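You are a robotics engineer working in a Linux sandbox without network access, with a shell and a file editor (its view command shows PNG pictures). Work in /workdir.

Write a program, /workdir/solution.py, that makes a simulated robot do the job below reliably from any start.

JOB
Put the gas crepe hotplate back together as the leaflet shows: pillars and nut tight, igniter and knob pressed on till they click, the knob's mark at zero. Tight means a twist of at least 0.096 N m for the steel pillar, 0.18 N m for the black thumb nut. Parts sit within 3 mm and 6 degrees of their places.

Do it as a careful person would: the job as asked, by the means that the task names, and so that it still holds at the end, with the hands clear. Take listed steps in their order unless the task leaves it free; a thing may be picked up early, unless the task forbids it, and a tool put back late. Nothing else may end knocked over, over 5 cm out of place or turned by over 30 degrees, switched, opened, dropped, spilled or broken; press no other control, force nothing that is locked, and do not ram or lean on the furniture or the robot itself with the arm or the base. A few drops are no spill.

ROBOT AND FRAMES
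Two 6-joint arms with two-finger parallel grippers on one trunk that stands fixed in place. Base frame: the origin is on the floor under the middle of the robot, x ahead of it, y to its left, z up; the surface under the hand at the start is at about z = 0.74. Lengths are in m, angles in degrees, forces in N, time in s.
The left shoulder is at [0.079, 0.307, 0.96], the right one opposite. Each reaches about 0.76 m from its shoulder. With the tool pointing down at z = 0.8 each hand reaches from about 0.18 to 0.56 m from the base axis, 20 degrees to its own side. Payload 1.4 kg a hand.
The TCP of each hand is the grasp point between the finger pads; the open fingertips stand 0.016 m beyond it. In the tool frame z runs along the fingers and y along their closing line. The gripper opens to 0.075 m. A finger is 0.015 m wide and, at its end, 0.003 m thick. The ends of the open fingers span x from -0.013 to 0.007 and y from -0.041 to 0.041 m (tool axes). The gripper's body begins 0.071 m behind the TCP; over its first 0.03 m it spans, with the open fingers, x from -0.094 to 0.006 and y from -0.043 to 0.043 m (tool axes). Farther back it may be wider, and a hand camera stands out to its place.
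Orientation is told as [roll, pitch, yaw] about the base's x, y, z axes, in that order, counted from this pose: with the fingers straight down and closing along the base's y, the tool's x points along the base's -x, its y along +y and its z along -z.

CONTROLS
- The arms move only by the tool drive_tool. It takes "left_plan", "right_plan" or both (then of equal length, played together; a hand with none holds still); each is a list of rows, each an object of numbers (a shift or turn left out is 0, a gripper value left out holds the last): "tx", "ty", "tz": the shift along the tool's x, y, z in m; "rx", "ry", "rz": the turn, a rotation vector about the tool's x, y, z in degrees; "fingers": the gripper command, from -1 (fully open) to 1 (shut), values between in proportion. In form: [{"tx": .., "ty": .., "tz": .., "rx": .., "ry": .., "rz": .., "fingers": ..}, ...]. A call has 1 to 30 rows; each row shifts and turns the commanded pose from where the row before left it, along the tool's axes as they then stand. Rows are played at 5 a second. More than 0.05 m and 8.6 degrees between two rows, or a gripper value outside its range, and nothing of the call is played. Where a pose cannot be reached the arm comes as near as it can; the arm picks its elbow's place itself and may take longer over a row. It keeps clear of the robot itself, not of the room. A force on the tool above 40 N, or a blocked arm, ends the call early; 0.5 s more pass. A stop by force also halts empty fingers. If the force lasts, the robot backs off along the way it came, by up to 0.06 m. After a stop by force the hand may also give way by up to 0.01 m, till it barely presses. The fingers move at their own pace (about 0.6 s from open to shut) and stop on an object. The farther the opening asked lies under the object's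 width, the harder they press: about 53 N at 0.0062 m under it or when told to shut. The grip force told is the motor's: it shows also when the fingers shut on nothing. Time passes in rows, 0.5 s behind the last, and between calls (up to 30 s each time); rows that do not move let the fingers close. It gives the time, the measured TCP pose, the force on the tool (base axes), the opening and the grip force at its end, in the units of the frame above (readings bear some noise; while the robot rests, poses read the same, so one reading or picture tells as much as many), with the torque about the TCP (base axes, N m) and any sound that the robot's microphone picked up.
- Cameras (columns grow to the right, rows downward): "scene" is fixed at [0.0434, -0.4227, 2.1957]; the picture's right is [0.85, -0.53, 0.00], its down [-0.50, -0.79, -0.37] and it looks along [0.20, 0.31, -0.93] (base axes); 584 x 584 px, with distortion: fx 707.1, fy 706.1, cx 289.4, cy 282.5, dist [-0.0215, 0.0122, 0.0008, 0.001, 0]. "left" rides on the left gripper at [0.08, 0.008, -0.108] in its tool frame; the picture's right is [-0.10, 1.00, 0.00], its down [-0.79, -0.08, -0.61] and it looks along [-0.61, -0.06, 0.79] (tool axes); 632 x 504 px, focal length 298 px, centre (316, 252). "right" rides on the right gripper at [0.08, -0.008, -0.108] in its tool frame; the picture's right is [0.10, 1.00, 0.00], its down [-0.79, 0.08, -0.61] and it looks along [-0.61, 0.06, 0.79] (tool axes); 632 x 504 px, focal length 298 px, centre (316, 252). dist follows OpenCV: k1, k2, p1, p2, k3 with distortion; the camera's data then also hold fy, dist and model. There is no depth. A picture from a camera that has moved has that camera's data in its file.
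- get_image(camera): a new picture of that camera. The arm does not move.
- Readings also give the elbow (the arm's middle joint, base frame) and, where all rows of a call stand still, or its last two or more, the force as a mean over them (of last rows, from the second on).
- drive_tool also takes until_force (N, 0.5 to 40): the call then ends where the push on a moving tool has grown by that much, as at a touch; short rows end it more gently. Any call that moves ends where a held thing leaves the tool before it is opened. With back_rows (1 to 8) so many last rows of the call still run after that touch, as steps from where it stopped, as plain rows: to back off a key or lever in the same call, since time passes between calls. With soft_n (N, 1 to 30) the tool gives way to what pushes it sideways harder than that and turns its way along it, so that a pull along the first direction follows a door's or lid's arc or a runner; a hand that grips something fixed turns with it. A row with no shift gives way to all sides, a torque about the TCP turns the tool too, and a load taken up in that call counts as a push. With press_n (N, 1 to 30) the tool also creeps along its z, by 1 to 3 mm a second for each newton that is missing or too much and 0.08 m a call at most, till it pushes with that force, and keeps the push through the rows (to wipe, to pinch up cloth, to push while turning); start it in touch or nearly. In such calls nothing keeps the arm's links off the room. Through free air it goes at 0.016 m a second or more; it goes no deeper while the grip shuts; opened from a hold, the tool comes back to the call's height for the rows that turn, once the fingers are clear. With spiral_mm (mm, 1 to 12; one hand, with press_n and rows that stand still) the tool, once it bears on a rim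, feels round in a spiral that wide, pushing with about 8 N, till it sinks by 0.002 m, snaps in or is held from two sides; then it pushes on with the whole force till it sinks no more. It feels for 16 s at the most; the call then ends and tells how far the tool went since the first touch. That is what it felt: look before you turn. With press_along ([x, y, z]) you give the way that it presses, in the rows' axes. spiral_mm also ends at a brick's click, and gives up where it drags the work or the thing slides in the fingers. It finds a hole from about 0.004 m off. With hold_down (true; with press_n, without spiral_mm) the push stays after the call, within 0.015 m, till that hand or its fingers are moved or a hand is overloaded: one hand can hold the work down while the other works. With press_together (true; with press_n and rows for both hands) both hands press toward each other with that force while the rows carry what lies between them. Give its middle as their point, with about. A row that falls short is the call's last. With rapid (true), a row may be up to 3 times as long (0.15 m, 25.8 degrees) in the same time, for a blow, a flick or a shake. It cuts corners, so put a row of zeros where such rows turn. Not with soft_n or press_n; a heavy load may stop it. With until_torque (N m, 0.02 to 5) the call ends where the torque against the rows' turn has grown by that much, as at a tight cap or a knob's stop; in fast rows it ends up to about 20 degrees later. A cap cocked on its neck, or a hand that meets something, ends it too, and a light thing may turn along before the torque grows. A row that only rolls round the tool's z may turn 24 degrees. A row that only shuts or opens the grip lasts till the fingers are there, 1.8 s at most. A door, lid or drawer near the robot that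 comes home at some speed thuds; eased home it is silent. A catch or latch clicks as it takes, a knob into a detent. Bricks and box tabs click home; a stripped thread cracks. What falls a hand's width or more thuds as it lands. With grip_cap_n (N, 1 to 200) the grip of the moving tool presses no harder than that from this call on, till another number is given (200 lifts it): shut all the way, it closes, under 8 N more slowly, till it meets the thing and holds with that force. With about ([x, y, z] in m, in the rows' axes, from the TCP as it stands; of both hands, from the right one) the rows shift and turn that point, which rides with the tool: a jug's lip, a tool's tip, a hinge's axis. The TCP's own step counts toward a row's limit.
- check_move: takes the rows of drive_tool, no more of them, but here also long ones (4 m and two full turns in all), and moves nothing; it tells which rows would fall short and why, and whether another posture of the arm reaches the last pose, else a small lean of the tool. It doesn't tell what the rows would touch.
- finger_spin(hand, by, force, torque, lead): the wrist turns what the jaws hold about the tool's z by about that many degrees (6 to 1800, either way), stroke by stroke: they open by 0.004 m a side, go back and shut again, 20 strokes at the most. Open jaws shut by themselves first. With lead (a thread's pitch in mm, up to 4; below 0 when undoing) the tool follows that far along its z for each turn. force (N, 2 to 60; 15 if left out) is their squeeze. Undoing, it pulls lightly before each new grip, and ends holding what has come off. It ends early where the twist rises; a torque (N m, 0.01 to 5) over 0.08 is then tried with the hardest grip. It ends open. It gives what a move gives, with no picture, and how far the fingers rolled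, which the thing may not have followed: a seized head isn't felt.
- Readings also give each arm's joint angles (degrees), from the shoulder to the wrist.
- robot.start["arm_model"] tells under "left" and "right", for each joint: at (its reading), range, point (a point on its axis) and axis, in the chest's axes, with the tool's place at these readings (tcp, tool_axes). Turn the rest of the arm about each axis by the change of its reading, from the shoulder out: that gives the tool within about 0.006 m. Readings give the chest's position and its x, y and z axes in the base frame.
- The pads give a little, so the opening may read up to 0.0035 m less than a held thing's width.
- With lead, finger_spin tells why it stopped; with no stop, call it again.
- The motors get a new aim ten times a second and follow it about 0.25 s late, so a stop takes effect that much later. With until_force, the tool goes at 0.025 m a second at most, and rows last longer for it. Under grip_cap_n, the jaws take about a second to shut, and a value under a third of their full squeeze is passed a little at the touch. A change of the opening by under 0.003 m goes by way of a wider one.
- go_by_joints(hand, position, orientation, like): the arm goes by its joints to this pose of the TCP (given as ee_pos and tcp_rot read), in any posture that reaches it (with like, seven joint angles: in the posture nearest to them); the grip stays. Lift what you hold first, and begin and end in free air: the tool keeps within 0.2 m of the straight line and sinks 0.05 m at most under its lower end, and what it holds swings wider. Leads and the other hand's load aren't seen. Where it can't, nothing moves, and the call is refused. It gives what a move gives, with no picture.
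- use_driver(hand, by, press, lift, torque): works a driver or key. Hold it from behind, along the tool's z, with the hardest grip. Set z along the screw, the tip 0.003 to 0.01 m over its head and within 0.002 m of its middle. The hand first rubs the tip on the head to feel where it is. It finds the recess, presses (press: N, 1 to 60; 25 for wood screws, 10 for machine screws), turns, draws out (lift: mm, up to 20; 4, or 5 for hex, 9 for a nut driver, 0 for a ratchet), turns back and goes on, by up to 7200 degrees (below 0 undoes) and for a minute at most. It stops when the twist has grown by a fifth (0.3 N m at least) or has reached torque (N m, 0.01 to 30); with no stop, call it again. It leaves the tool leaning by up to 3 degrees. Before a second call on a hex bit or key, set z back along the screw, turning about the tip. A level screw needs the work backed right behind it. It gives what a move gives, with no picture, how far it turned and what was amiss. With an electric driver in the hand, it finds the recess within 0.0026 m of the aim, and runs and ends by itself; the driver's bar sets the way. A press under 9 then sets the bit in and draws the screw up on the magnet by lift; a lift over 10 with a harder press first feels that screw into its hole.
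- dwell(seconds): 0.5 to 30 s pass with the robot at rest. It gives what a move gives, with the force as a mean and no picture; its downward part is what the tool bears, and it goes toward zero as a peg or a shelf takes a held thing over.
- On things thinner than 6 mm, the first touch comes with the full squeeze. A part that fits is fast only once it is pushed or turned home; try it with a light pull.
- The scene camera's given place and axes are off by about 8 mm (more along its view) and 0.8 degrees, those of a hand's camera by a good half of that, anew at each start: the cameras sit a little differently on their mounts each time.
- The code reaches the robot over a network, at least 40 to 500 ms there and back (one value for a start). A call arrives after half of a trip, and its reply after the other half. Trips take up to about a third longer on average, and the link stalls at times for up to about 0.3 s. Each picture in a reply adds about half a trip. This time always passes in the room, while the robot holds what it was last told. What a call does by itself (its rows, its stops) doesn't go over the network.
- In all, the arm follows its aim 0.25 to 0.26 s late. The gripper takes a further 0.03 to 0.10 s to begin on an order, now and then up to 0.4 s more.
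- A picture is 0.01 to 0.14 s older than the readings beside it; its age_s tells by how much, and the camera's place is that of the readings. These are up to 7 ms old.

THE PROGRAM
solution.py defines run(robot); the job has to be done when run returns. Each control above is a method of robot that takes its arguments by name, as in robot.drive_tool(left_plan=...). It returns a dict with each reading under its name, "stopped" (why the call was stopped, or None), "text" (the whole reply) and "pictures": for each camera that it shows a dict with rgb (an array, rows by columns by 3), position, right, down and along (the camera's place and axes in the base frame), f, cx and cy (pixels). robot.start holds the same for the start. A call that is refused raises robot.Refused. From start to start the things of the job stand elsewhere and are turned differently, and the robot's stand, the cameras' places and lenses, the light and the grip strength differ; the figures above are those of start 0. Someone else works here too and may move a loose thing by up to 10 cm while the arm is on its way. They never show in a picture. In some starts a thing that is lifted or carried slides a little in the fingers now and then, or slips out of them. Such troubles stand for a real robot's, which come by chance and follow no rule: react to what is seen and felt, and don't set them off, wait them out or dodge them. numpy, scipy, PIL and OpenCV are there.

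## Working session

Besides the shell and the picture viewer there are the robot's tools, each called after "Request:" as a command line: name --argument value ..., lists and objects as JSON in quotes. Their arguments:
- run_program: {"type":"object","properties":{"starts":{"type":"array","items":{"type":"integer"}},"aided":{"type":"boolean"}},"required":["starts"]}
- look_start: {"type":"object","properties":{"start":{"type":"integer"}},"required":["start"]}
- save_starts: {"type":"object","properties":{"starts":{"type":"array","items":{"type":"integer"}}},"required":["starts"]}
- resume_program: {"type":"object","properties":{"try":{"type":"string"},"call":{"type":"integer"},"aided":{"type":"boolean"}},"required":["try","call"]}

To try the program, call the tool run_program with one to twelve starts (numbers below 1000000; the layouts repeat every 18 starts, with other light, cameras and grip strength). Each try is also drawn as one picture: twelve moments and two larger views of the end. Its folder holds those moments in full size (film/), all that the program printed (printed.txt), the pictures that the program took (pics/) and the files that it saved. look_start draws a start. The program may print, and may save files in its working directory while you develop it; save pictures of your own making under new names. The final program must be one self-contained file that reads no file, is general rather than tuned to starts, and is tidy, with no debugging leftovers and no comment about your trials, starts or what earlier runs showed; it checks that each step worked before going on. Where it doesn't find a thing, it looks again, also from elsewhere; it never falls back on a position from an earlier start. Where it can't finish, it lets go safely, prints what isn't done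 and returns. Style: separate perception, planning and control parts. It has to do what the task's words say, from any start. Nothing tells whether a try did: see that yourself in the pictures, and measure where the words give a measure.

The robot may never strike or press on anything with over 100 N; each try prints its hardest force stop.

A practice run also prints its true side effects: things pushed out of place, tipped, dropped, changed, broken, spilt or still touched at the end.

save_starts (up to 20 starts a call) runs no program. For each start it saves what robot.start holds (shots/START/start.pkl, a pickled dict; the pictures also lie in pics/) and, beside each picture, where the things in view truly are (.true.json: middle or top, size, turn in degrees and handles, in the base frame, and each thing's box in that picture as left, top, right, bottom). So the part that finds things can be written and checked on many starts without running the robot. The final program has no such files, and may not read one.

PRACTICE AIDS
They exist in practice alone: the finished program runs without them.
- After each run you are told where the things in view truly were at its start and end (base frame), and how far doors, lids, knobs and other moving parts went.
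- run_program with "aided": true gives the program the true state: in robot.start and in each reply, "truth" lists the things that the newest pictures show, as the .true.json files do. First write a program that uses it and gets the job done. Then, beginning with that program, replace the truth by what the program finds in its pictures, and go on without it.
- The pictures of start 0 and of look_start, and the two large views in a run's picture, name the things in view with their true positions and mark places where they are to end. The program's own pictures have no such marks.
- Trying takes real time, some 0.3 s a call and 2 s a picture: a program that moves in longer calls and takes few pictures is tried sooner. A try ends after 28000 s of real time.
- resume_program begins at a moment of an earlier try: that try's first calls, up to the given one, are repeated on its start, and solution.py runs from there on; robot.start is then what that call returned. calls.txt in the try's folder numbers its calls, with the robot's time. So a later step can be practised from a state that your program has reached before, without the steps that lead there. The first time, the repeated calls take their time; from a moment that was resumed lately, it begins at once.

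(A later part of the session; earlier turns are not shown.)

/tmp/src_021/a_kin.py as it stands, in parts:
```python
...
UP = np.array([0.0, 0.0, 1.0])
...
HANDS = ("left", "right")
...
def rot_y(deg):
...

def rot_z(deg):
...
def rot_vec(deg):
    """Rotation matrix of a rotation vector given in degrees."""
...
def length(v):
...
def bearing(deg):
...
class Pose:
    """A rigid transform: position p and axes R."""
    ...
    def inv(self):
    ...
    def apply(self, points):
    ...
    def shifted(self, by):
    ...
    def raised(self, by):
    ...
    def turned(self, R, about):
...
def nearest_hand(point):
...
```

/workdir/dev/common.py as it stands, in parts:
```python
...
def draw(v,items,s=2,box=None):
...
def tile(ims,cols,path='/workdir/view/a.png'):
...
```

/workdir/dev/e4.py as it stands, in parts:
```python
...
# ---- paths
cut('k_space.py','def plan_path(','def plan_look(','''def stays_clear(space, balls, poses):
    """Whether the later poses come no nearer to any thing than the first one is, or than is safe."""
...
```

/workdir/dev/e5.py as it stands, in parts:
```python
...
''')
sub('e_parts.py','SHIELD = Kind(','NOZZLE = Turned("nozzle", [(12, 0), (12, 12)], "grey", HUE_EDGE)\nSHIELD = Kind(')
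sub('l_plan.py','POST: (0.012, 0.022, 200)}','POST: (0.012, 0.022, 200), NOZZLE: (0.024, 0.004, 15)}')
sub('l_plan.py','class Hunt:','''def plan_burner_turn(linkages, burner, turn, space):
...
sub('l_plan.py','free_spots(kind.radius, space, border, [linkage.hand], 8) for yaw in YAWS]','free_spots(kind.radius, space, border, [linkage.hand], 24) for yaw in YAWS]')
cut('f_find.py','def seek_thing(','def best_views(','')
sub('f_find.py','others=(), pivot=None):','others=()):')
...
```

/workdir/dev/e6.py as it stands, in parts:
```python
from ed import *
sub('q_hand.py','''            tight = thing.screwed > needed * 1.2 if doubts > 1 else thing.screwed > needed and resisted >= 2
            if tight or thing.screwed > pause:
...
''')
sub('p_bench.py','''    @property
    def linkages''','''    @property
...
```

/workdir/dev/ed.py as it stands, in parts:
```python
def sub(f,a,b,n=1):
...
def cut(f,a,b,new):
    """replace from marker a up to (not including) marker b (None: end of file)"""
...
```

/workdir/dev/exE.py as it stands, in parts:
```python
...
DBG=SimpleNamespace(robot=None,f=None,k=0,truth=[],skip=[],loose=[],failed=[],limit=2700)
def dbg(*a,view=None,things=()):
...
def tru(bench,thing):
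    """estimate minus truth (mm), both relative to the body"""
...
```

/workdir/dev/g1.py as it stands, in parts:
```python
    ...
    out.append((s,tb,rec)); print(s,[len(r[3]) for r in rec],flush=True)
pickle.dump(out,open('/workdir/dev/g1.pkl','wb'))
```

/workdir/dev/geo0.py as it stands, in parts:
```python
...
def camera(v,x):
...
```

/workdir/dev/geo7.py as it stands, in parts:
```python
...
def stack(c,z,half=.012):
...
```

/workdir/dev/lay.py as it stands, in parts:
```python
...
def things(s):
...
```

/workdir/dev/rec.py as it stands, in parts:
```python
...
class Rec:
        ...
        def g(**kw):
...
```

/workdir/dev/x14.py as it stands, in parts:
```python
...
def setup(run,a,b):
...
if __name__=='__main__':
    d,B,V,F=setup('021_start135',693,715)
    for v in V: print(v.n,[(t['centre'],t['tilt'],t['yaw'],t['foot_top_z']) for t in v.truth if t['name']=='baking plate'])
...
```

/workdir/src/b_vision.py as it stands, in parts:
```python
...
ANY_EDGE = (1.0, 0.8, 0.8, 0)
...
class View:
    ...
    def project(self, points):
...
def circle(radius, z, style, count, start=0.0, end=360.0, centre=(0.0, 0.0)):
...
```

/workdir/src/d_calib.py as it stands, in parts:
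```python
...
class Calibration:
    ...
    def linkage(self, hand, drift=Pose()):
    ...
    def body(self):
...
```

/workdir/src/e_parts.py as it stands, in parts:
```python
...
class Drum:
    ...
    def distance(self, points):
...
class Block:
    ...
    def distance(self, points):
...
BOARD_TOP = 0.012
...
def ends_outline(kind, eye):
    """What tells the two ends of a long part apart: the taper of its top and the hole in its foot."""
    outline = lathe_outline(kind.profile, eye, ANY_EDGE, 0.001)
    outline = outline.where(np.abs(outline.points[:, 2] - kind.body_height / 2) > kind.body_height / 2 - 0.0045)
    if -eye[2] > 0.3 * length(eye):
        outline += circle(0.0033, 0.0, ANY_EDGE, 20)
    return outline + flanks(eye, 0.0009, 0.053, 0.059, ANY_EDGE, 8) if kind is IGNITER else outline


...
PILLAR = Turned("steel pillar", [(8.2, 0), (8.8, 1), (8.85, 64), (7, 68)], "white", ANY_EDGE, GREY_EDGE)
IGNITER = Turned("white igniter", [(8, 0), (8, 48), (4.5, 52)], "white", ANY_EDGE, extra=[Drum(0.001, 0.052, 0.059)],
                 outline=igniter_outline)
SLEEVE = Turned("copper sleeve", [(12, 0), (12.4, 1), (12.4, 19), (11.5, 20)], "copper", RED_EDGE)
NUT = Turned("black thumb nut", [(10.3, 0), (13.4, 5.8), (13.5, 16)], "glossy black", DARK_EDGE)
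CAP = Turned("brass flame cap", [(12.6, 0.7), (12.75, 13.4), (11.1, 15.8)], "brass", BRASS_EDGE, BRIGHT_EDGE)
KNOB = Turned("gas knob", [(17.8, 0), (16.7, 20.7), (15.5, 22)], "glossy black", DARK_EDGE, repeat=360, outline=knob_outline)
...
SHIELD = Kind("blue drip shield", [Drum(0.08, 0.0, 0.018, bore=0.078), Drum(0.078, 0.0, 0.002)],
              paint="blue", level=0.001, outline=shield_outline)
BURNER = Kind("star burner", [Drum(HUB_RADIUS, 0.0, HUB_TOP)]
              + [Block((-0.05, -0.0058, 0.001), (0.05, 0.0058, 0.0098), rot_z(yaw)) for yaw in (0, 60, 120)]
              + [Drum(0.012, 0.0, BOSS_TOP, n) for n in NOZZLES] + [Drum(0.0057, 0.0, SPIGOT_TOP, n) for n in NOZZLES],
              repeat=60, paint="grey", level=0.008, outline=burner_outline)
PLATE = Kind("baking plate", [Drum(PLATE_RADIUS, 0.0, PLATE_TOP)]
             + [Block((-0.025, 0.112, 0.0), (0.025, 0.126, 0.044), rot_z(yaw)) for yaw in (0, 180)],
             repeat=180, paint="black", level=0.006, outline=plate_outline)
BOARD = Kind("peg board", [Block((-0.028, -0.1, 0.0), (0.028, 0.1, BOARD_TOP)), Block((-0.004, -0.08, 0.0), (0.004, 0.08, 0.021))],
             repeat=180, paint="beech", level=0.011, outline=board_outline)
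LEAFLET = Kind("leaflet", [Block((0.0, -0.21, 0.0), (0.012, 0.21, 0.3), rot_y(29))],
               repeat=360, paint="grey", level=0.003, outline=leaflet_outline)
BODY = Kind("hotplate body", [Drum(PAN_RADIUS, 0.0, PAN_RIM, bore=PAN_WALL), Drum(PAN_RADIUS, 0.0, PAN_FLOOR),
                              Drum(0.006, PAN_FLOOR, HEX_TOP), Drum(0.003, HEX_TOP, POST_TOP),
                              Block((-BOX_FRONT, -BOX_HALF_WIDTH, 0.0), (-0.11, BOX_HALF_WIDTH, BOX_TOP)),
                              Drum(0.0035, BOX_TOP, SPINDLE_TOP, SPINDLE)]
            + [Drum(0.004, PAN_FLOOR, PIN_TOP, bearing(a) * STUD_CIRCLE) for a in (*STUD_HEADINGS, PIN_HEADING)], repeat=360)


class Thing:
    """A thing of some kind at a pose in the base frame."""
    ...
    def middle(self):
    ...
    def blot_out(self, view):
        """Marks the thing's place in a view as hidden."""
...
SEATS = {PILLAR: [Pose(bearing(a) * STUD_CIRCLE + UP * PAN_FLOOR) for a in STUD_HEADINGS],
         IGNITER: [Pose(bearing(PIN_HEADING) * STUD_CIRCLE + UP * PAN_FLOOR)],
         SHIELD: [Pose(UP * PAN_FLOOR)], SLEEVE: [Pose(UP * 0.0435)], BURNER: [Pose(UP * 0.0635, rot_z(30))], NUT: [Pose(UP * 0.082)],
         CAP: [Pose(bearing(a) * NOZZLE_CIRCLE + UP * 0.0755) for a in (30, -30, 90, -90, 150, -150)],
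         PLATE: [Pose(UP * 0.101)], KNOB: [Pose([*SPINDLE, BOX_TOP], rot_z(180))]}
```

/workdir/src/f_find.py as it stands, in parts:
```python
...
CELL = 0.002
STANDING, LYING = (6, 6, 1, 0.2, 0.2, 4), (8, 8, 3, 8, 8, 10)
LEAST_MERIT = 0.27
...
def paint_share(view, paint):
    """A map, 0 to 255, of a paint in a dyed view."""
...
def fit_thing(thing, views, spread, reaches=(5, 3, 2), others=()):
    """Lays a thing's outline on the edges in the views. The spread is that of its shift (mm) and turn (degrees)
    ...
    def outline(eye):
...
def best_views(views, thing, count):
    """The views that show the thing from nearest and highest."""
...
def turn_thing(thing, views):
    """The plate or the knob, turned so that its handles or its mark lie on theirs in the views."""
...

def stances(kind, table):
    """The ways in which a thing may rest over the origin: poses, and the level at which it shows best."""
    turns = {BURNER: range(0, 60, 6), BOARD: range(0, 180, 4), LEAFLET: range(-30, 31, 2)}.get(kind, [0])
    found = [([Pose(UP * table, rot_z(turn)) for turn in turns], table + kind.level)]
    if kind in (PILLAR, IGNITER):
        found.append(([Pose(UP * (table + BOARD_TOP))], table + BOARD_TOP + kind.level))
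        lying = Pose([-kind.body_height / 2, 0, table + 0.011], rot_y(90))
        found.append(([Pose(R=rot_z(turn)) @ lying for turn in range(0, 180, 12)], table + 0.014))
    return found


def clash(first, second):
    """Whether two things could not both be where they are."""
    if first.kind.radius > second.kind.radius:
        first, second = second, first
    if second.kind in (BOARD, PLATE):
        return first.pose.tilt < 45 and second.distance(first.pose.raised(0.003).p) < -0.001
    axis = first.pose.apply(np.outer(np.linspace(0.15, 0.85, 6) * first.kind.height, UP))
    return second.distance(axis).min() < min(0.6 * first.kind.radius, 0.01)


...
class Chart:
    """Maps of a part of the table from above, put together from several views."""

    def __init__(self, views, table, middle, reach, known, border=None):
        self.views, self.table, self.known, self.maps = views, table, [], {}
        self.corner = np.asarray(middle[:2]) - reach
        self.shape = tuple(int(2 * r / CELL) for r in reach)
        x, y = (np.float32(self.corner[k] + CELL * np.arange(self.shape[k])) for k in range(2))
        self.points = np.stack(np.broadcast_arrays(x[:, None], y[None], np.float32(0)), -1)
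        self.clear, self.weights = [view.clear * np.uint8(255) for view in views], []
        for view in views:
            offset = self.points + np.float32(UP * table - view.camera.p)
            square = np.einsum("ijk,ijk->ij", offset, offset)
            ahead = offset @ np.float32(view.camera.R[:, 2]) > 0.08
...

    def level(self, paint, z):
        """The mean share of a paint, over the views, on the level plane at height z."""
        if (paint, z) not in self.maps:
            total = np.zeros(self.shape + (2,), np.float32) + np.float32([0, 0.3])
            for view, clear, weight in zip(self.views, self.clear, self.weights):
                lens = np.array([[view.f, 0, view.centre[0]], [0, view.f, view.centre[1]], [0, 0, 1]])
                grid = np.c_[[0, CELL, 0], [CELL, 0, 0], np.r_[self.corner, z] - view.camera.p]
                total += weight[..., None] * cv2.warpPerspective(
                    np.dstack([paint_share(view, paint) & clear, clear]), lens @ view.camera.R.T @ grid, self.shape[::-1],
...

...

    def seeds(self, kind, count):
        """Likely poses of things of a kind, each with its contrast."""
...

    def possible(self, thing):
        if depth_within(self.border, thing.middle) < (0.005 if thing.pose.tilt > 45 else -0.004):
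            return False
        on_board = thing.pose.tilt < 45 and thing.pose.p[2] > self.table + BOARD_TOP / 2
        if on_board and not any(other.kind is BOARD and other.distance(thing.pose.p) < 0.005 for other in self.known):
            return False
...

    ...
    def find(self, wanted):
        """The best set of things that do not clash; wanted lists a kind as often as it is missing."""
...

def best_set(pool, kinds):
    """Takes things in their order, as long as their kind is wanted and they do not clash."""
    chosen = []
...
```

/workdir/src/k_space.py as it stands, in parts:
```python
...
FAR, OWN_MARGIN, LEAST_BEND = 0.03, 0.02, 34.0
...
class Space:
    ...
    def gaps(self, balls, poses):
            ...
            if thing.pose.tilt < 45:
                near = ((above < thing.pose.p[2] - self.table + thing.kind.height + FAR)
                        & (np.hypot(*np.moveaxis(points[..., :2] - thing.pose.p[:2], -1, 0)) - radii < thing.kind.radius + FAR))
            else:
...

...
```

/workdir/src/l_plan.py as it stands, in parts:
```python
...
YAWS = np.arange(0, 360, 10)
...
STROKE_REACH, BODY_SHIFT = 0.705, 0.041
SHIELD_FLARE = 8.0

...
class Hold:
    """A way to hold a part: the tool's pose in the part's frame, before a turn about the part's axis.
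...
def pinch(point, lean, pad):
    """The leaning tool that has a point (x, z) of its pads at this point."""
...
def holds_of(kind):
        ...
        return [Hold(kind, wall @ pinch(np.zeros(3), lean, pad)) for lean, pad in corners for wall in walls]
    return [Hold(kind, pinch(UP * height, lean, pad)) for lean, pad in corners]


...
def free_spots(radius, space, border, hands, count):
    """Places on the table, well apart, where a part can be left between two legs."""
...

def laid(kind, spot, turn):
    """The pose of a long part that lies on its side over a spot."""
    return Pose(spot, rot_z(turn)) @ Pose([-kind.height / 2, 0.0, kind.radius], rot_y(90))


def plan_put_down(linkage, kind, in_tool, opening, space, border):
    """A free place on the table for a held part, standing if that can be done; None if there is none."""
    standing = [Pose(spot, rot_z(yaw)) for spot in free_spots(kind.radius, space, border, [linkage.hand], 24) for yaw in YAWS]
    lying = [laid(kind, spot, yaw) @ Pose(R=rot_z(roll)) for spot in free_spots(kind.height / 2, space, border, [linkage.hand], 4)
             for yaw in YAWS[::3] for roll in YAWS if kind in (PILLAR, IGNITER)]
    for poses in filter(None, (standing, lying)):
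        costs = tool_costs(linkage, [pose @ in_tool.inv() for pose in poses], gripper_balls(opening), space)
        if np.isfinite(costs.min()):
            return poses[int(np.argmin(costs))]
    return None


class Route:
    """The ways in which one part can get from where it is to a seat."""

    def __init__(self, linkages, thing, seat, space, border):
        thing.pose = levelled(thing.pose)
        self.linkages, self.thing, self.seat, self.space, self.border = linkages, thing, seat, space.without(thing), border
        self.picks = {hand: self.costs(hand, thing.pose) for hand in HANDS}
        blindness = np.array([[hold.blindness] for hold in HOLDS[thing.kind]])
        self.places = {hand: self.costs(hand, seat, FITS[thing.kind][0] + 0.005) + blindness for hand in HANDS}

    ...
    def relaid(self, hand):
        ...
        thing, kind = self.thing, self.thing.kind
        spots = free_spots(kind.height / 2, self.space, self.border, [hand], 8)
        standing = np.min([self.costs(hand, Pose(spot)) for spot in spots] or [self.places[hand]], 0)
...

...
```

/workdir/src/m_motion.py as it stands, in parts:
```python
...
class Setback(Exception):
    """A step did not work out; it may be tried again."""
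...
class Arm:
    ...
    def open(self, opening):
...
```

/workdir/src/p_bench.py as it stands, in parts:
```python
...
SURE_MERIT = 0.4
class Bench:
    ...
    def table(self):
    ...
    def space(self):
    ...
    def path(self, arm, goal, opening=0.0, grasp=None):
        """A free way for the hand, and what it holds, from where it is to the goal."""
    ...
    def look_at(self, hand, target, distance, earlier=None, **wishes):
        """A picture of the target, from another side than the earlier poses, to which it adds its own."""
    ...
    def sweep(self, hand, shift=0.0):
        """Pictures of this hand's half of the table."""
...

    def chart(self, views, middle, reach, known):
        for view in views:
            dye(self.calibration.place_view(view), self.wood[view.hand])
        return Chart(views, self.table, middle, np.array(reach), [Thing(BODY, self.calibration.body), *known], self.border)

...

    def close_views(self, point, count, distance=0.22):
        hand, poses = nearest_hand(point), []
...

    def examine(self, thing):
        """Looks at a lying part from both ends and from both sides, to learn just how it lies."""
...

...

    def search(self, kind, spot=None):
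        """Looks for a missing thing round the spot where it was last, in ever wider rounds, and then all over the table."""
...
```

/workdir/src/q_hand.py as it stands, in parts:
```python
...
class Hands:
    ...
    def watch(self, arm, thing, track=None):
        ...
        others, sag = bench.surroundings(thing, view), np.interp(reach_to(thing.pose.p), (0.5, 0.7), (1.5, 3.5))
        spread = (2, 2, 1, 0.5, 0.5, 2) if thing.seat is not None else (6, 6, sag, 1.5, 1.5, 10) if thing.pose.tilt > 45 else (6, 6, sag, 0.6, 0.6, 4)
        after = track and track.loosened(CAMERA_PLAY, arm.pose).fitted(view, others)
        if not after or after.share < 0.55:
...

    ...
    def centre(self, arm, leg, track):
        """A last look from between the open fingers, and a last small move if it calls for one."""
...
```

```bash
cd /workdir/dev; cat > /tmp/e1.py <<'E'
import sys; sys.path.insert(0,'/workdir/dev')
from ed import *
cut('f_find.py','def stances(kind, table):','def clash(','''def laid(kind, spot, turn):
    """The pose of a round part that lies on its side over a spot."""
    return Pose(spot, rot_z(turn)) @ Pose([-kind.height / 2, 0.0, kind.radius], rot_y(90))


def stances(kind, table, fallen=False):
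    """The ways in which a thing may rest over the origin: poses, and the level at which it shows best."""
    turns = {BURNER: range(0, 60, 6), BOARD: range(0, 180, 4), LEAFLET: range(-30, 31, 2)}.get(kind, [0])
    found = [([Pose(UP * table, rot_z(turn)) for turn in turns], table + kind.level)]
    if kind in (PILLAR, IGNITER) and not fallen:
        found.append(([Pose(UP * (table + BOARD_TOP))], table + BOARD_TOP + kind.level))
    if kind in (PILLAR, IGNITER) or (fallen and isinstance(kind, Turned)):
        found.append(([laid(kind, UP * (table + 0.002), turn) for turn in range(0, 180, 12)], table + kind.radius + 0.005))
    return found


def template(kind, pose, z):
    """Weights for the cells that a thing over the origin covers at height z, and for a ring of cells round these."""
    half = int((kind.radius + (kind.height / 2 if pose.tilt > 45 else 0) + 0.014) / CELL)
    steps = np.arange(-half, half + 1) * CELL
    inside = np.uint8(Thing(kind, pose).distance(np.stack(np.broadcast_arrays(steps[:, None], steps[None], z), -1)) < 0)
    away = cv2.distanceTransform(1 - inside, cv2.DIST_L2, 3) * CELL
    return [np.float32(mask / mask.sum()) for mask in (inside, (away > 0.004) & (away < 0.012))]


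''')
cut('l_plan.py','def laid(kind, spot, turn):','def plan_put_down','')
cut('f_find.py','    def level(self, paint, z):','    def seeds(self','''    def plane(self, paint, frame):
        """The mean share of a paint, over the views, on the plane through the x and y axes of a frame."""
        if paint not in self.maps:
            self.maps[paint] = [np.dstack([paint_share(view, paint) & clear, clear]) for view, clear in zip(self.views, self.clear)]
        total = np.zeros(self.shape + (2,), np.float32) + np.float32([0, 0.3])
        for view, share, weight in zip(self.views, self.maps[paint], self.weights):
            lens = np.array([[view.f, 0, view.centre[0]], [0, view.f, view.centre[1]], [0, 0, 1]])
            grid = np.c_[frame.R[:, [1, 0]] * CELL, frame.apply([*self.corner, 0.0]) - view.camera.p]
            total += weight[..., None] * cv2.warpPerspective(share, lens @ view.camera.R.T @ grid, self.shape[::-1],
                                                             flags=cv2.INTER_LINEAR | cv2.WARP_INVERSE_MAP)
        return total[..., 0] / total[..., 1]

    def level(self, paint, z):
        if (paint, z) not in self.maps:
            self.maps[paint, z] = self.plane(paint, Pose(UP * z))
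        return self.maps[paint, z]

    def match(self, kind, pose, z):
        """For each cell: how much more of its paint a thing there has than its surroundings, which must be wood in part."""
        inside, ring = template(kind, pose, z)
        contrast = cv2.filter2D(self.level(kind.paint, z), -1, inside - ring, borderType=cv2.BORDER_CONSTANT)
        return contrast * (cv2.filter2D(self.wood, -1, ring, borderType=cv2.BORDER_CONSTANT) > 0.2)

''')
sub('f_find.py','''def best_set(pool, kinds):''','''class Heap(Chart):
    """A chart for a part that has fallen: it may lie on other things, lean on them or overhang the table."""

    LEANINGS = [np.zeros(3)] + [bearing(toward) * tilt for tilt, step in ((14, 45), (29, 30)) for toward in range(0, 360, step)]

    def __init__(self, views, table, middle, reach, known, border):
        super().__init__(views, table, middle, reach, [], border)
        self.known, self.pivot = known, np.r_[middle[:2], 0.0]
        self.over_table = np.zeros(self.shape, np.uint8)
        cv2.fillConvexPoly(self.over_table, np.int32((border - self.corner) / CELL)[..., ::-1], 1)

    def seeds(self, kind, count):
        peaks = []
        for poses, z in stances(kind, 0.0, True):
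            kernels = [np.subtract(*template(kind, pose, z)) for pose in poses]
            for leaning in self.LEANINGS[:1] if isinstance(kind, Turned) else self.LEANINGS:
                tilted = Pose().turned(rot_vec(leaning), self.pivot)
                slope, lowest = np.float32(tilted.apply(self.points)[..., 2]), kind.radius * length(leaning) / 110 - 0.004
                for rise in np.arange(-0.2, 0.32, 0.01):
                    allowed, frame = (slope + rise > lowest) & (slope + rise < 0.115) & self.over_table, tilted.raised(self.table + rise)
                    share = self.plane(kind.paint, frame @ Pose(UP * z)) if allowed.any() else None
                    for pose, kernel in zip(poses, kernels) if allowed.any() else ():
                        score = cv2.filter2D(share, -1, kernel, borderType=cv2.BORDER_CONSTANT) * allowed
                        cell = np.unravel_index(np.argmax(score), self.shape)
                        peaks.append((Thing(kind, frame @ pose.shifted(self.points[cell])), float(score[cell])))
        chosen = []
        for seed, contrast in sorted(peaks, key=lambda peak: -peak[1]):
            like = [other for other, _ in chosen if length(other.middle - seed.middle) < 0.02 and abs(other.pose.tilt - seed.pose.tilt) < 45]
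            if contrast > 0.15 and len(chosen) < count and len(like) < 2:
                chosen.append((seed, contrast))
        return chosen

    def find_fallen(self, kind):
        """The likeliest pose of a thing of this kind, or None. One that nearly stands on the table is taken to stand on it."""
        for thing in self.known:
            for view, clear in zip(self.views, self.clear) if thing.kind.paint == kind.paint else ():
                thing.blot_out(SimpleNamespace(camera=view.camera, cover=functools.partial(view.cover, mask=clear)))
        found = []
        for seed, contrast in self.seeds(kind, 12):
            views = best_views(self.views, seed, 5)
            others = [other for other in self.known if other.distance(seed.middle) < kind.radius + 0.05]
            if not views:
                continue
            thing = fit_thing(seed, views, FALLEN, (6, 4) if isinstance(kind, Turned) else (14, 9, 5), others)[0]
            thing = turn_thing(thing, views) if kind in (PLATE, KNOB) else thing
            thing, share, _ = fit_thing(thing, views, FALLEN, (5, 3, 2), others)
            flat = thing.pose.tilt < 0.05 / kind.radius + 2 and abs(thing.pose.p[2] - self.table) < 0.005
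            if flat:
                thing.pose = Pose([*thing.pose.p[:2], self.table], rot_z(thing.pose.yaw))
            thing.merit = share * math.sqrt(contrast) * min(1.0, 0.5 + 0.2 * len(views)) + 0.05 * flat
            dbg("fallen", thing.middle * 1000, "T%.0f c%.2f s%.2f m%.2f" % (thing.pose.tilt, contrast, share, thing.merit))  #DBG
            found.append(thing)
        return max((thing for thing in found if thing.merit > LEAST_MERIT), key=lambda thing: thing.merit, default=None)


def best_set(pool, kinds):''')
sub('f_find.py','''STANDING, LYING = (6, 6, 1, 0.2, 0.2, 4), (8, 8, 3, 8, 8, 10)''','''STANDING, LYING, FALLEN = (6, 6, 1, 0.2, 0.2, 4), (8, 8, 3, 8, 8, 10), (10, 10, 10, 12, 12, 12)''')
sub('f_find.py','''        for thing in self.known:
            for view, clear in zip(self.views, self.clear) if thing.kind.paint == kind.paint else ():
                thing.blot_out(SimpleNamespace(camera=view.camera, cover=functools.partial(view.cover, mask=clear)))
        found = []
''','''        for thing, view in itertools.product(self.known, self.views):
            if thing.kind.paint == kind.paint:
                thing.blot_out(view)
        self.clear, found = [view.clear * np.uint8(255) for view in self.views], []
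''')
sub('e_parts.py','''PIN_HEADING)], repeat=360)''','''PIN_HEADING)],
            repeat=360, paint="steel")''')
sub('e_parts.py','''outline += circle(0.0033, 0.0, ANY_EDGE, 20)''','''outline += circle(0.006 if kind is CAP else 0.0033, 0.0, ANY_EDGE, 20)''')
E
python3 /tmp/e1.py; grep -n "!! a .* not where\|left the tool" ../runs/021_start12[789]/trace.txt ../runs/021_start13[13]/trace.txt ../runs/021_start14[01]/trace.txt | cut -c1-120 | head -40
cat > x15.py <<'E'
from x14 import *
def case(run,a,kind,spot,reach=.16,nv=3,seated=()):
    d,B,V,F=setup(run,a,a+22); V=V[:nv]; t0=time.process_time()
    K=[Thing(BODY,B)]+[Thing(k,B@s) for k,n in seated for s in SEATS[k][:n]]
    for v in V[:1]: print(run,v.n,[(t['centre'],t['tilt']) for t in v.truth if t['name']==kind.name and length(np.subtract(t['centre'][:2],spot))<.3])
    H=Heap(V,B.p[2],np.r_[spot,0],np.array([reach+kind.radius]*2),K,d[3]); th=H.find_fallen(kind)
    print('->',th and (th.middle,th.pose.tilt,th.merit),'%.0fs'%(time.process_time()-t0))
    ims=[]
    for v in V[:3]:
        if th is None: ims.append(cv2.resize(v.rgb,(420,336))); continue
        uv=v.project(th.pose.apply(kind.outline(th.pose.inv().apply(v.camera.p)).points)); m=uv.mean(0); s=3 if isinstance(kind,Turned) else 1
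        w=210/s; x,y=np.clip(m[0]-w,0,632-2*w),np.clip(m[1]-.8*w,0,504-1.6*w)
        ims.append(draw(v,[(uv,(0,255,0))],s,(x,y,x+2*w,y+1.6*w)))
    return ims
ALL=[(PILLAR,3),(IGNITER,1),(SHIELD,1),(SLEEVE,1),(BURNER,1),(NUT,1)]
C={0:('021_start135',693,PLATE,(.5,-.03),.22,6,ALL+[(CAP,6)]),1:('021_start127',392,BURNER,(.39,-.28)),2:('021_start127',503,NUT,(.437,.178),.13,3,ALL[:-1]),
   3:('021_start128',722,CAP,(.69,0),.13,3,ALL),4:('021_start128',897,CAP,(.65,0),.13,3,ALL),5:('021_start129',347,IGNITER,(.4,.05),.13,3,ALL[:1])}
tile(sum((case(*C[int(k)]) for k in sys.argv[1:]),[]),3)
E
python3 x15.py 0 1 2
```

```text
../runs/021_start127/trace.txt:154:391 1044s !! the right arm stopped: stopped in row 4 (right hand): the held thing lef
../runs/021_start127/trace.txt:232:502 1308s !! a black thumb nut is not where it was 
../runs/021_start128/trace.txt:182:339 875s !! a white igniter is not where it was 
../runs/021_start128/trace.txt:455:721 1902s !! a brass flame cap is not where it was 
../runs/021_start128/trace.txt:504:896 2230s !! a brass flame cap is not where it was 
../runs/021_start128/trace.txt:529:1039 2482s !! a brass flame cap is not where it was 
../runs/021_start129/trace.txt:45:122 270s !! a steel pillar is not where it was 
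../runs/021_start129/trace.txt:54:144 313s !! a steel pillar is not where it was 
../runs/021_start129/trace.txt:63:165 352s !! a steel pillar is not where it was 
../runs/021_start129/trace.txt:72:188 398s !! a steel pillar is not where it was 
../runs/021_start129/trace.txt:179:346 853s !! the left arm stopped: stopped in row 5 (left hand): the held thing left t
../runs/021_start131/trace.txt:76:187 600s !! a steel pillar is not where it was 
../runs/021_start131/trace.txt:94:274 774s !! a steel pillar is not where it was 
../runs/021_start131/trace.txt:123:432 1092s !! a steel pillar is not where it was 
../runs/021_start131/trace.txt:145:461 1155s !! a blue drip shield is not where it was 
../runs/021_start133/trace.txt:166:363 969s !! a blue drip shield is not where it was 
../runs/021_start133/trace.txt:311:564 1445s !! the right arm stopped: stopped in row 13 (right hand): the held thing le
../runs/021_start133/trace.txt:596:968 2486s !! a brass flame cap is not where it was 
../runs/021_start140/trace.txt:504:791 2183s !! a brass flame cap is not where it was 
../runs/021_start141/trace.txt:293:504 1475s !! a brass flame cap is not where it was 
../runs/021_start141/trace.txt:482:754 2063s !! a baking plate is not where it was 
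021_start135 698 [([0.306, 0.018, 0.8], 32)]
fallen [278.5896 -84.6448 842.4681] T30 c0.42 s0.18 m0.12
fallen [304.7844  19.4272 800.4864] T32 c0.41 s0.52 m0.33
fallen [ 289.1982 -106.8068  867.3161] T29 c0.40 s0.25 m0.16
fallen [271.2173 -85.9265 853.5762] T28 c0.38 s0.20 m0.13
fallen [264.7071 -68.7949 792.5342] T17 c0.38 s0.11 m0.07
fallen [264.2311 -68.631  805.5927] T13 c0.37 s0.13 m0.08
fallen [262.3701 -66.8089 785.248 ] T16 c0.37 s0.12 m0.07
fallen [276.4832 -77.5078 827.6856] T32 c0.37 s0.12 m0.07
fallen [ 285.2584 -110.9414  872.168 ] T28 c0.36 s0.25 m0.15
fallen [280.274  -74.6532 810.5561] T34 c0.36 s0.16 m0.10
fallen [311.8624  18.4379 806.2377] T32 c0.35 s0.38 m0.23
fallen [306.9883 -82.5141 853.8663] T18 c0.34 s0.20 m0.12
-> (array([0.3048, 0.0194, 0.8005]), 32.1928344968433, np.float64(0.331521177768158)) 59s
021_start127 396 [([0.386, -0.281, 0.751], 0)]
fallen [ 381.0041 -279.8975  752.4266] T0 c0.89 s0.81 m0.81
fallen [ 381.0106 -279.8973  752.4266] T0 c0.85 s0.80 m0.79
fallen [ 381.0155 -279.8764  752.4266] T0 c0.74 s0.80 m0.74
fallen [ 381.0398 -279.909   752.4266] T0 c0.62 s0.79 m0.67
fallen [ 380.2781 -279.1007  757.3404] T8 c0.48 s0.51 m0.35
fallen [ 381.5911 -285.9535  787.027 ] T29 c0.42 s0.18 m0.12
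fallen [ 377.7833 -280.4038  797.0462] T29 c0.33 s0.16 m0.09
fallen [ 375.0428 -261.6634  769.6784] T31 c0.30 s0.17 m0.09
fallen [ 376.3023 -279.7896  818.0405] T32 c0.30 s0.13 m0.07
fallen [ 389.4505 -291.5996  775.7853] T31 c0.30 s0.19 m0.10
fallen [ 218.9432 -293.2515  810.2209] T30 c0.29 s0.18 m0.07
fallen [ 365.4624 -261.8496  764.4795] T33 c0.29 s0.15 m0.08
-> (array([ 0.381 , -0.2799,  0.7524]), 0.0, np.float64(0.8109253118756565)) 42s
021_start127 507 [([0.412, 0.228, 0.797], 55)]
fallen [560.576  258.1187 873.163 ] T106 c0.68 s0.31 m0.23
fallen [431.9559 314.0204 858.4811] T87 c0.68 s0.15 m0.09
fallen [560.8477 258.7882 872.0513] T94 c0.68 s0.30 m0.22
fallen [431.7063 314.1483 859.829 ] T95 c0.66 s0.14 m0.08
fallen [400.0682 314.5246 834.1134] T92 c0.64 s0.18 m0.13
fallen [400.6304 314.6114 834.6919] T96 c0.63 s0.19 m0.14
fallen [567.2972 260.8102 864.4503] T11 c0.61 s0.26 m0.18
fallen [323.099  282.3461 840.6772] T74 c0.59 s0.58 m0.31
fallen [322.389  283.3763 839.3027] T73 c0.58 s0.58 m0.31
fallen [316.6314 293.1627 825.722 ] T76 c0.58 s0.47 m0.25
fallen [305.7123 310.6256 799.4391] T113 c0.58 s0.59 m0.31
fallen [317.7562 289.6261 830.5912] T74 c0.58 s0.51 m0.27
-> (array([0.3057, 0.3106, 0.7994]), 113.46593909810095, 0.31371823783047253) 1s
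```

View /workdir/view/a.png

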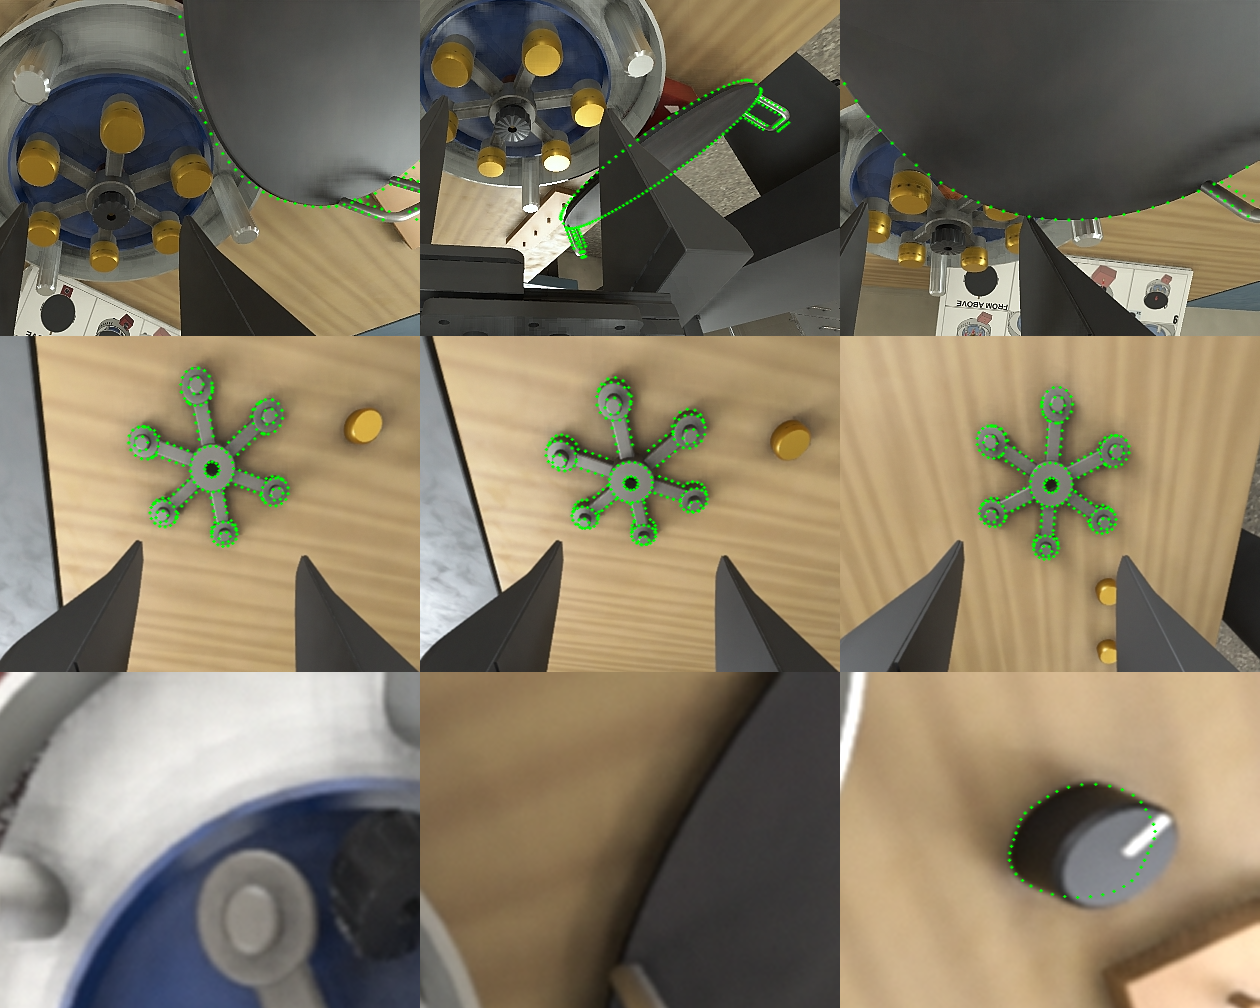

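```bash
cd /workdir/dev; cat > /tmp/e1.py <<'E'
import sys; sys.path.insert(0,'/workdir/dev')
from ed import *
sub('f_find.py','''        total = np.zeros(self.shape + (2,), np.float32) + np.float32([0, 0.3])''','''        total = np.zeros(self.shape + (2,), np.float32) + np.float32([0, self.DOUBT])''')
sub('f_find.py','''put together from several views."""

''','''put together from several views."""

    DOUBT = 0.3

''')
sub('f_find.py','''    LEANINGS = [''','''    DOUBT = 3.0
    LEANINGS = [''')
cut('f_find.py','    def find_fallen(self, kind):','def best_set(','''    def guesses(self, kind):
        """Fitted things of a kind, the likeliest first."""
        for thing, view in itertools.product(self.known, self.views):
            if thing.kind.paint == kind.paint:
                thing.blot_out(view)
        self.clear, found = [view.clear * np.uint8(255) for view in self.views], []
        for seed, contrast in self.seeds(kind, 16):
            views = best_views(self.views, seed, 5)
            if views:
                thing, share = fit_fallen(seed, views, self.known, self.table)
                thing.merit = share * math.sqrt(contrast) * min(1.0, 0.1 + 0.3 * len(views))
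                dbg("fallen", thing.middle * 1000, "T%.0f c%.2f s%.2f m%.2f" % (thing.pose.tilt, contrast, share, thing.merit))  #DBG
                found.append(thing)
        return sorted((thing for thing in found if thing.merit > 0.15), key=lambda thing: -thing.merit)


''')
sub('f_find.py','''def laid(kind, spot, turn):''','''def fit_fallen(thing, views, known, table):
    """Fits a thing that may lie anyhow; one that nearly stands on the table is taken to. Returns it and the share of its outline on edges."""
    kind, others = thing.kind, [other for other in known if other.distance(thing.middle) < thing.kind.radius + 0.05]
    thing = fit_thing(thing, views, FALLEN, (6, 4) if isinstance(kind, Turned) else (14, 9, 5), others)[0]
    thing, share, _ = fit_thing(turn_thing(thing, views) if kind in (PLATE, KNOB) else thing, views, FALLEN, (5, 3, 2), others)
    if thing.pose.tilt < 0.05 / kind.radius + 2 and abs(thing.pose.p[2] - table) < 0.005:
        thing.pose = Pose([*thing.pose.p[:2], table], rot_z(thing.pose.yaw))
    return thing, share


def laid(kind, spot, turn):''')
sub('p_bench.py','''    def chart(self, views, middle, reach, known):''','''    def chart(self, views, middle, reach, known, make=Chart):''')
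sub('p_bench.py','''        return Chart(views, self.table, middle''','''        return make(views, self.table, middle''')
cut('p_bench.py','    def close_views(self','    def examine','''    def close_views(self, point, count, distance=0.22, floor=0.1):
        hand, poses = nearest_hand(point), []
        return [view for view in (self.look_at(hand, point, distance, poses, floor=floor) for _ in range(count)) if view]

''')
cut('p_bench.py','    def search(self, kind',None,'''    def search_near(self, kind, spot, views):
        """Looks round a spot for a thing that stands on the table, and then for one that has fallen anyhow."""
        spot, floor = np.r_[spot[:2], self.table], 0.14 if isinstance(kind, Turned) else 0.21
        for reach in (0.13, 0.22):
            views += self.close_views(spot, 3, 0.16 + reach, floor)
            for found in self.chart(views, spot, [reach + kind.radius] * 2, self.things).find([kind]):
                if found.merit > SURE_MERIT + 0.1 * (kind is not PILLAR):
                    return found
        for toward in (90, 170, 190, 270, 0):
            views += self.close_views(spot + bearing(toward) * (0.06 + kind.radius), 1, 0.28, floor)
        guesses = self.chart(views, spot, [0.24] * 2, self.things, Heap).guesses(kind)
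        for _ in range(3):
            if guesses:
                guess, *others = guesses
                guesses = [other for other in others if length(other.middle - guess.middle) > 0.02]
                fresh = self.close_views(guess.middle, 4, 0.2 + kind.radius, floor)
                found, share = fit_fallen(guess, fresh, self.space.things, self.table) if len(fresh) > 1 else (None, 0.0)
                if found: dbg("confirm", found.middle * 1000, found.pose.tilt, share, tru(self, found), view=fresh[0], things=[found])  #DBG
                if share > 0.36 and not any(other.distance(found.middle) < 0 for other in self.things):
                    return found
        return None

    def search(self, kind, spot=None):
        """Looks for a missing thing round the spot where it was last, and then all over the table."""
        views = []
        found = None if spot is None else self.search_near(kind, spot, views)
        for shift in (0.0, 0.04):
            if not found:
                views += [view for hand in HANDS for view in self.sweep(hand, shift)]
                found = next(iter(self.chart(views, self.calibration.body.p, (0.36, 0.66), self.things).find([kind])), None)
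        if not found:
            raise Setback(f"a {kind.name} is not to be found")
        dbg("search", kind.name, len(views), found.pose.p * 1000, found.pose.tilt, tru(self, found))  #DBG
        self.things.append(found)
        self.examine(found)
        return found
''')
sub('k_space.py','''                near = ((above < thing.pose.p[2] - self.table + thing.kind.height + FAR)
''','''                near = ((above < thing.pose.p[2] - self.table + thing.kind.height + thing.kind.radius * thing.pose.tilt / 57 + FAR)
''')
sub('l_plan.py','''    return [Hold(kind, pinch(UP * height, lean, pad)) for lean, pad in corners]
''','''    across = [pinch(UP * kind.height / 2, lean, (-0.003, 0.012)) for lean in (-105, -90, 90, 105) if kind in (SLEEVE, NUT, CAP, KNOB)]
    return [Hold(kind, tool) for tool in [pinch(UP * height, lean, pad) for lean, pad in corners] + across]
''')
sub('l_plan.py','''    lying = [laid(kind, spot, yaw) @ Pose(R=rot_z(roll)) for spot in free_spots(kind.height / 2, space, border, [linkage.hand], 4)
             for yaw in YAWS[::3] for roll in YAWS if kind in (PILLAR, IGNITER)]''','''    lying = [laid(kind, spot, yaw) @ Pose(R=rot_z(roll)) for spot in free_spots(LYING_ROOM, space, border, [linkage.hand], 4)
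             for yaw in YAWS[::3] for roll in YAWS if isinstance(kind, Turned)]''')
sub('l_plan.py','''        spots = free_spots(kind.height / 2, self.space, self.border, [hand], 8)''','''        spots = free_spots(LYING_ROOM, self.space, self.border, [hand], 8)''')
sub('l_plan.py','''SHIELD_FLARE = 8.0''','''SHIELD_FLARE, LYING_ROOM = 8.0, 0.033''')
sub('q_hand.py','''        spread = (2, 2, 1, 0.5, 0.5, 2) if thing.seat is not None else (6, 6, sag, 1.5, 1.5, 10) if thing.pose.tilt > 45 else (6, 6, sag, 0.6, 0.6, 4)
''','''        sway, spin = (1.5, 10) if thing.pose.tilt > 2 else (0.6, 4)
        spread = (6, 6, sag, sway, sway, spin) if thing.seat is None else (2, 2, 1, 0.5, 0.5, 2)
''')
E
python3 /tmp/e1.py; python3 - <<'E'
s=open('/workdir/dev/x15.py').read()
s=s.replace("th=H.find_fallen(kind)","G=H.guesses(kind); th=G[0] if G else None; print([(g.middle.round(3).tolist(),round(g.pose.tilt),round(g.merit,2)) for g in G[:4]])")
s=s.replace("for s in SEATS[k][:n]]","for s in SEATS[k][:n]]+[t for t in F if t.kind in (KNOB,PLATE,BOARD) and t.kind is not kind]\n    globals()['dbg']=lambda *a,**k:None; import common; common.dbg=dbg")
s=s.replace(".13,3,",".13,6,")
open('/workdir/dev/x15.py','w').write(s)
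E
python3 x15.py 2 3 4 5
```

```text
021_start127 507 [([0.412, 0.228, 0.797], 55)]
[([0.387, 0.088, 0.786], 90, 0.39), ([0.506, 0.143, 0.782], 99, 0.17), ([0.411, 0.229, 0.781], 92, 0.16)]
-> (array([0.3871, 0.088 , 0.7864]), 90.01134418792795, 0.38946529702283716) 3s
021_start128 726 [([0.496, -0.186, 0.748], 0), ([0.576, -0.229, 0.748], 0), ([0.694, -0.01, 0.797], 90)]
[([0.724, -0.006, 0.789], 89, 0.27)]
-> (array([ 0.7242, -0.0064,  0.7893]), 89.23754090817432, 0.27038303623610704) 3s
021_start128 901 [([0.704, 0.01, 0.808], 72), ([0.683, -0.053, 0.797], 85), ([0.694, -0.01, 0.797], 90), ([0.498, -0.245, 0.748], 0), ([0.556, -0.281, 0.748], 0)]
[([0.712, -0.005, 0.807], 105, 0.57), ([0.712, -0.004, 0.807], 103, 0.48), ([0.692, -0.066, 0.796], 97, 0.47), ([0.711, -0.004, 0.807], 20, 0.41)]
-> (array([ 0.7121, -0.005 ,  0.8069]), 105.32423866258276, 0.5724178657074901) 5s
021_start129 351 [([0.477, 0.03, 0.788], 90)]
[([0.517, 0.127, 0.756], 111, 0.46), ([0.519, 0.128, 0.76], 100, 0.41), ([0.518, 0.131, 0.766], 88, 0.34), ([0.529, -0.081, 0.791], 2, 0.32)]
-> (array([0.5169, 0.1273, 0.7558]), 110.53791673664986, 0.46150268754776497) 4s
```

View /workdir/view/a.png

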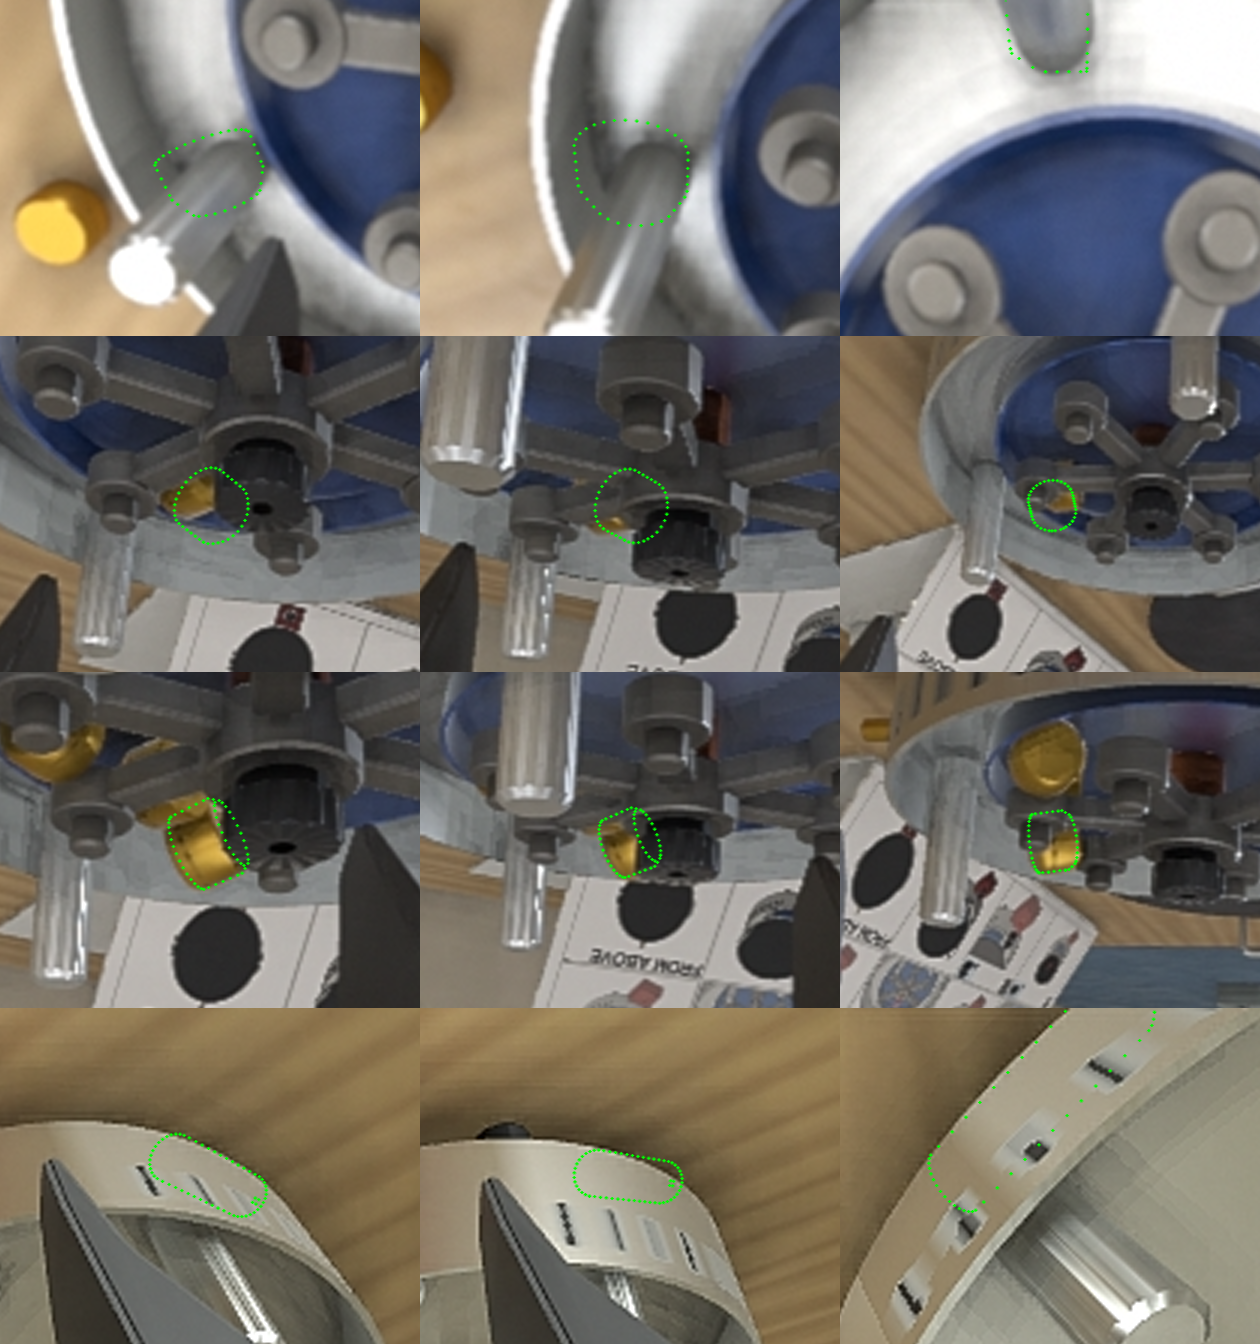

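```bash
cd /workdir/dev; cat > /tmp/e1.py <<'E'
import sys; sys.path.insert(0,'/workdir/dev')
from ed import *
cut('f_find.py','''    def seeds(self, kind, count):
        peaks = []''','''        chosen = []
        for seed''','''    def room_for(self, kind, middles):
        """Where a small part could have its middle without being inside a known thing."""
        near = [thing for thing in self.known if isinstance(kind, Turned) and length((thing.middle - self.pivot)[:2]) < 0.4]
        return np.all([thing.distance(middles) > 0.7 * min(kind.radius, kind.height / 2) for thing in near], 0)

    def seeds(self, kind, count):
        peaks = []
        for poses, z in stances(kind, 0.0, True):
            kernels = [np.subtract(*template(kind, pose, z)) for pose in poses]
            for leaning in self.LEANINGS[:1] if isinstance(kind, Turned) else self.LEANINGS:
                tilted = Pose().turned(rot_vec(leaning), self.pivot)
                slope, lowest = np.float32(tilted.apply(self.points)[..., 2]), kind.radius * length(leaning) / 110 - 0.004
                for rise in np.arange(-0.2, 0.32, 0.01):
                    allowed, frame = (slope + rise > lowest) & (slope + rise < 0.115) & self.over_table, tilted.raised(self.table + rise)
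                    if not allowed.any():
                        continue
                    allowed = allowed & self.room_for(kind, self.points + Thing(kind, frame @ poses[0]).middle * UP)
                    share = self.plane(kind.paint, frame @ Pose(UP * z))
                    for pose, kernel in zip(poses, kernels):
                        score = cv2.filter2D(share, -1, kernel, borderType=cv2.BORDER_CONSTANT) * allowed
                        cell = np.unravel_index(np.argmax(score), self.shape)
                        peaks.append((Thing(kind, frame @ pose.shifted(self.points[cell])), float(score[cell])))
''')
sub('f_find.py','''        return sorted((thing for thing in found if thing.merit > 0.15), key=lambda thing: -thing.merit)''','''        return sorted((thing for thing in found if thing.merit > 0.15 and self.possible(thing)), key=lambda thing: -thing.merit)''')
sub('f_find.py','''    def seeds(self, kind, count):
        peaks = []''','''    def possible(self, thing):
        return self.room_for(thing.kind, thing.pose.apply(np.outer(np.linspace(0.3, 0.7, 3) * thing.kind.height, UP))).all()

    def seeds(self, kind, count):
        peaks = []''')
sub('p_bench.py','''        guesses = self.chart(views, spot, [0.24] * 2, self.things, Heap).guesses(kind)
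''','''        heap = self.chart(views, spot, [0.24 + kind.radius] * 2, self.things, Heap)
        guesses = heap.guesses(kind)
''')
sub('p_bench.py','''                if share > 0.36 and not any(other.distance(found.middle) < 0 for other in self.things):''','''                if share > 0.36 and heap.possible(found):''')
E
python3 /tmp/e1.py; python3 x15.py 0 2 3 4 5 | cut -c1-230
```

```text
021_start135 698 [([0.306, 0.018, 0.8], 32)]
[([0.305, 0.019, 0.8], 32, 0.28), ([0.312, 0.018, 0.806], 32, 0.2), ([0.32, 0.007, 0.796], 31, 0.16)]
-> (array([0.3048, 0.0194, 0.8005]), 32.19924362221411, 0.2782657172380487) 71s
021_start127 507 [([0.412, 0.228, 0.797], 55)]
[]
-> None 4s
021_start128 726 [([0.496, -0.186, 0.748], 0), ([0.576, -0.229, 0.748], 0), ([0.694, -0.01, 0.797], 90)]
[([0.703, -0.027, 0.795], 103, 0.27)]
-> (array([ 0.7034, -0.0267,  0.795 ]), 102.64387769578462, 0.2681470802684951) 2s
021_start128 901 [([0.704, 0.01, 0.808], 72), ([0.683, -0.053, 0.797], 85), ([0.694, -0.01, 0.797], 90), ([0.498, -0.245, 0.748], 0), ([0.556, -0.281, 0.748], 0)]
[([0.712, -0.005, 0.807], 105, 0.57), ([0.712, -0.005, 0.807], 105, 0.55), ([0.692, -0.066, 0.796], 97, 0.47), ([0.711, -0.004, 0.807], 20, 0.41)]
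-> (array([ 0.7121, -0.005 ,  0.8069]), 105.32423866258276, 0.5724178657074901) 6s
021_start129 351 [([0.477, 0.03, 0.788], 90)]
[]
-> None 3s
```

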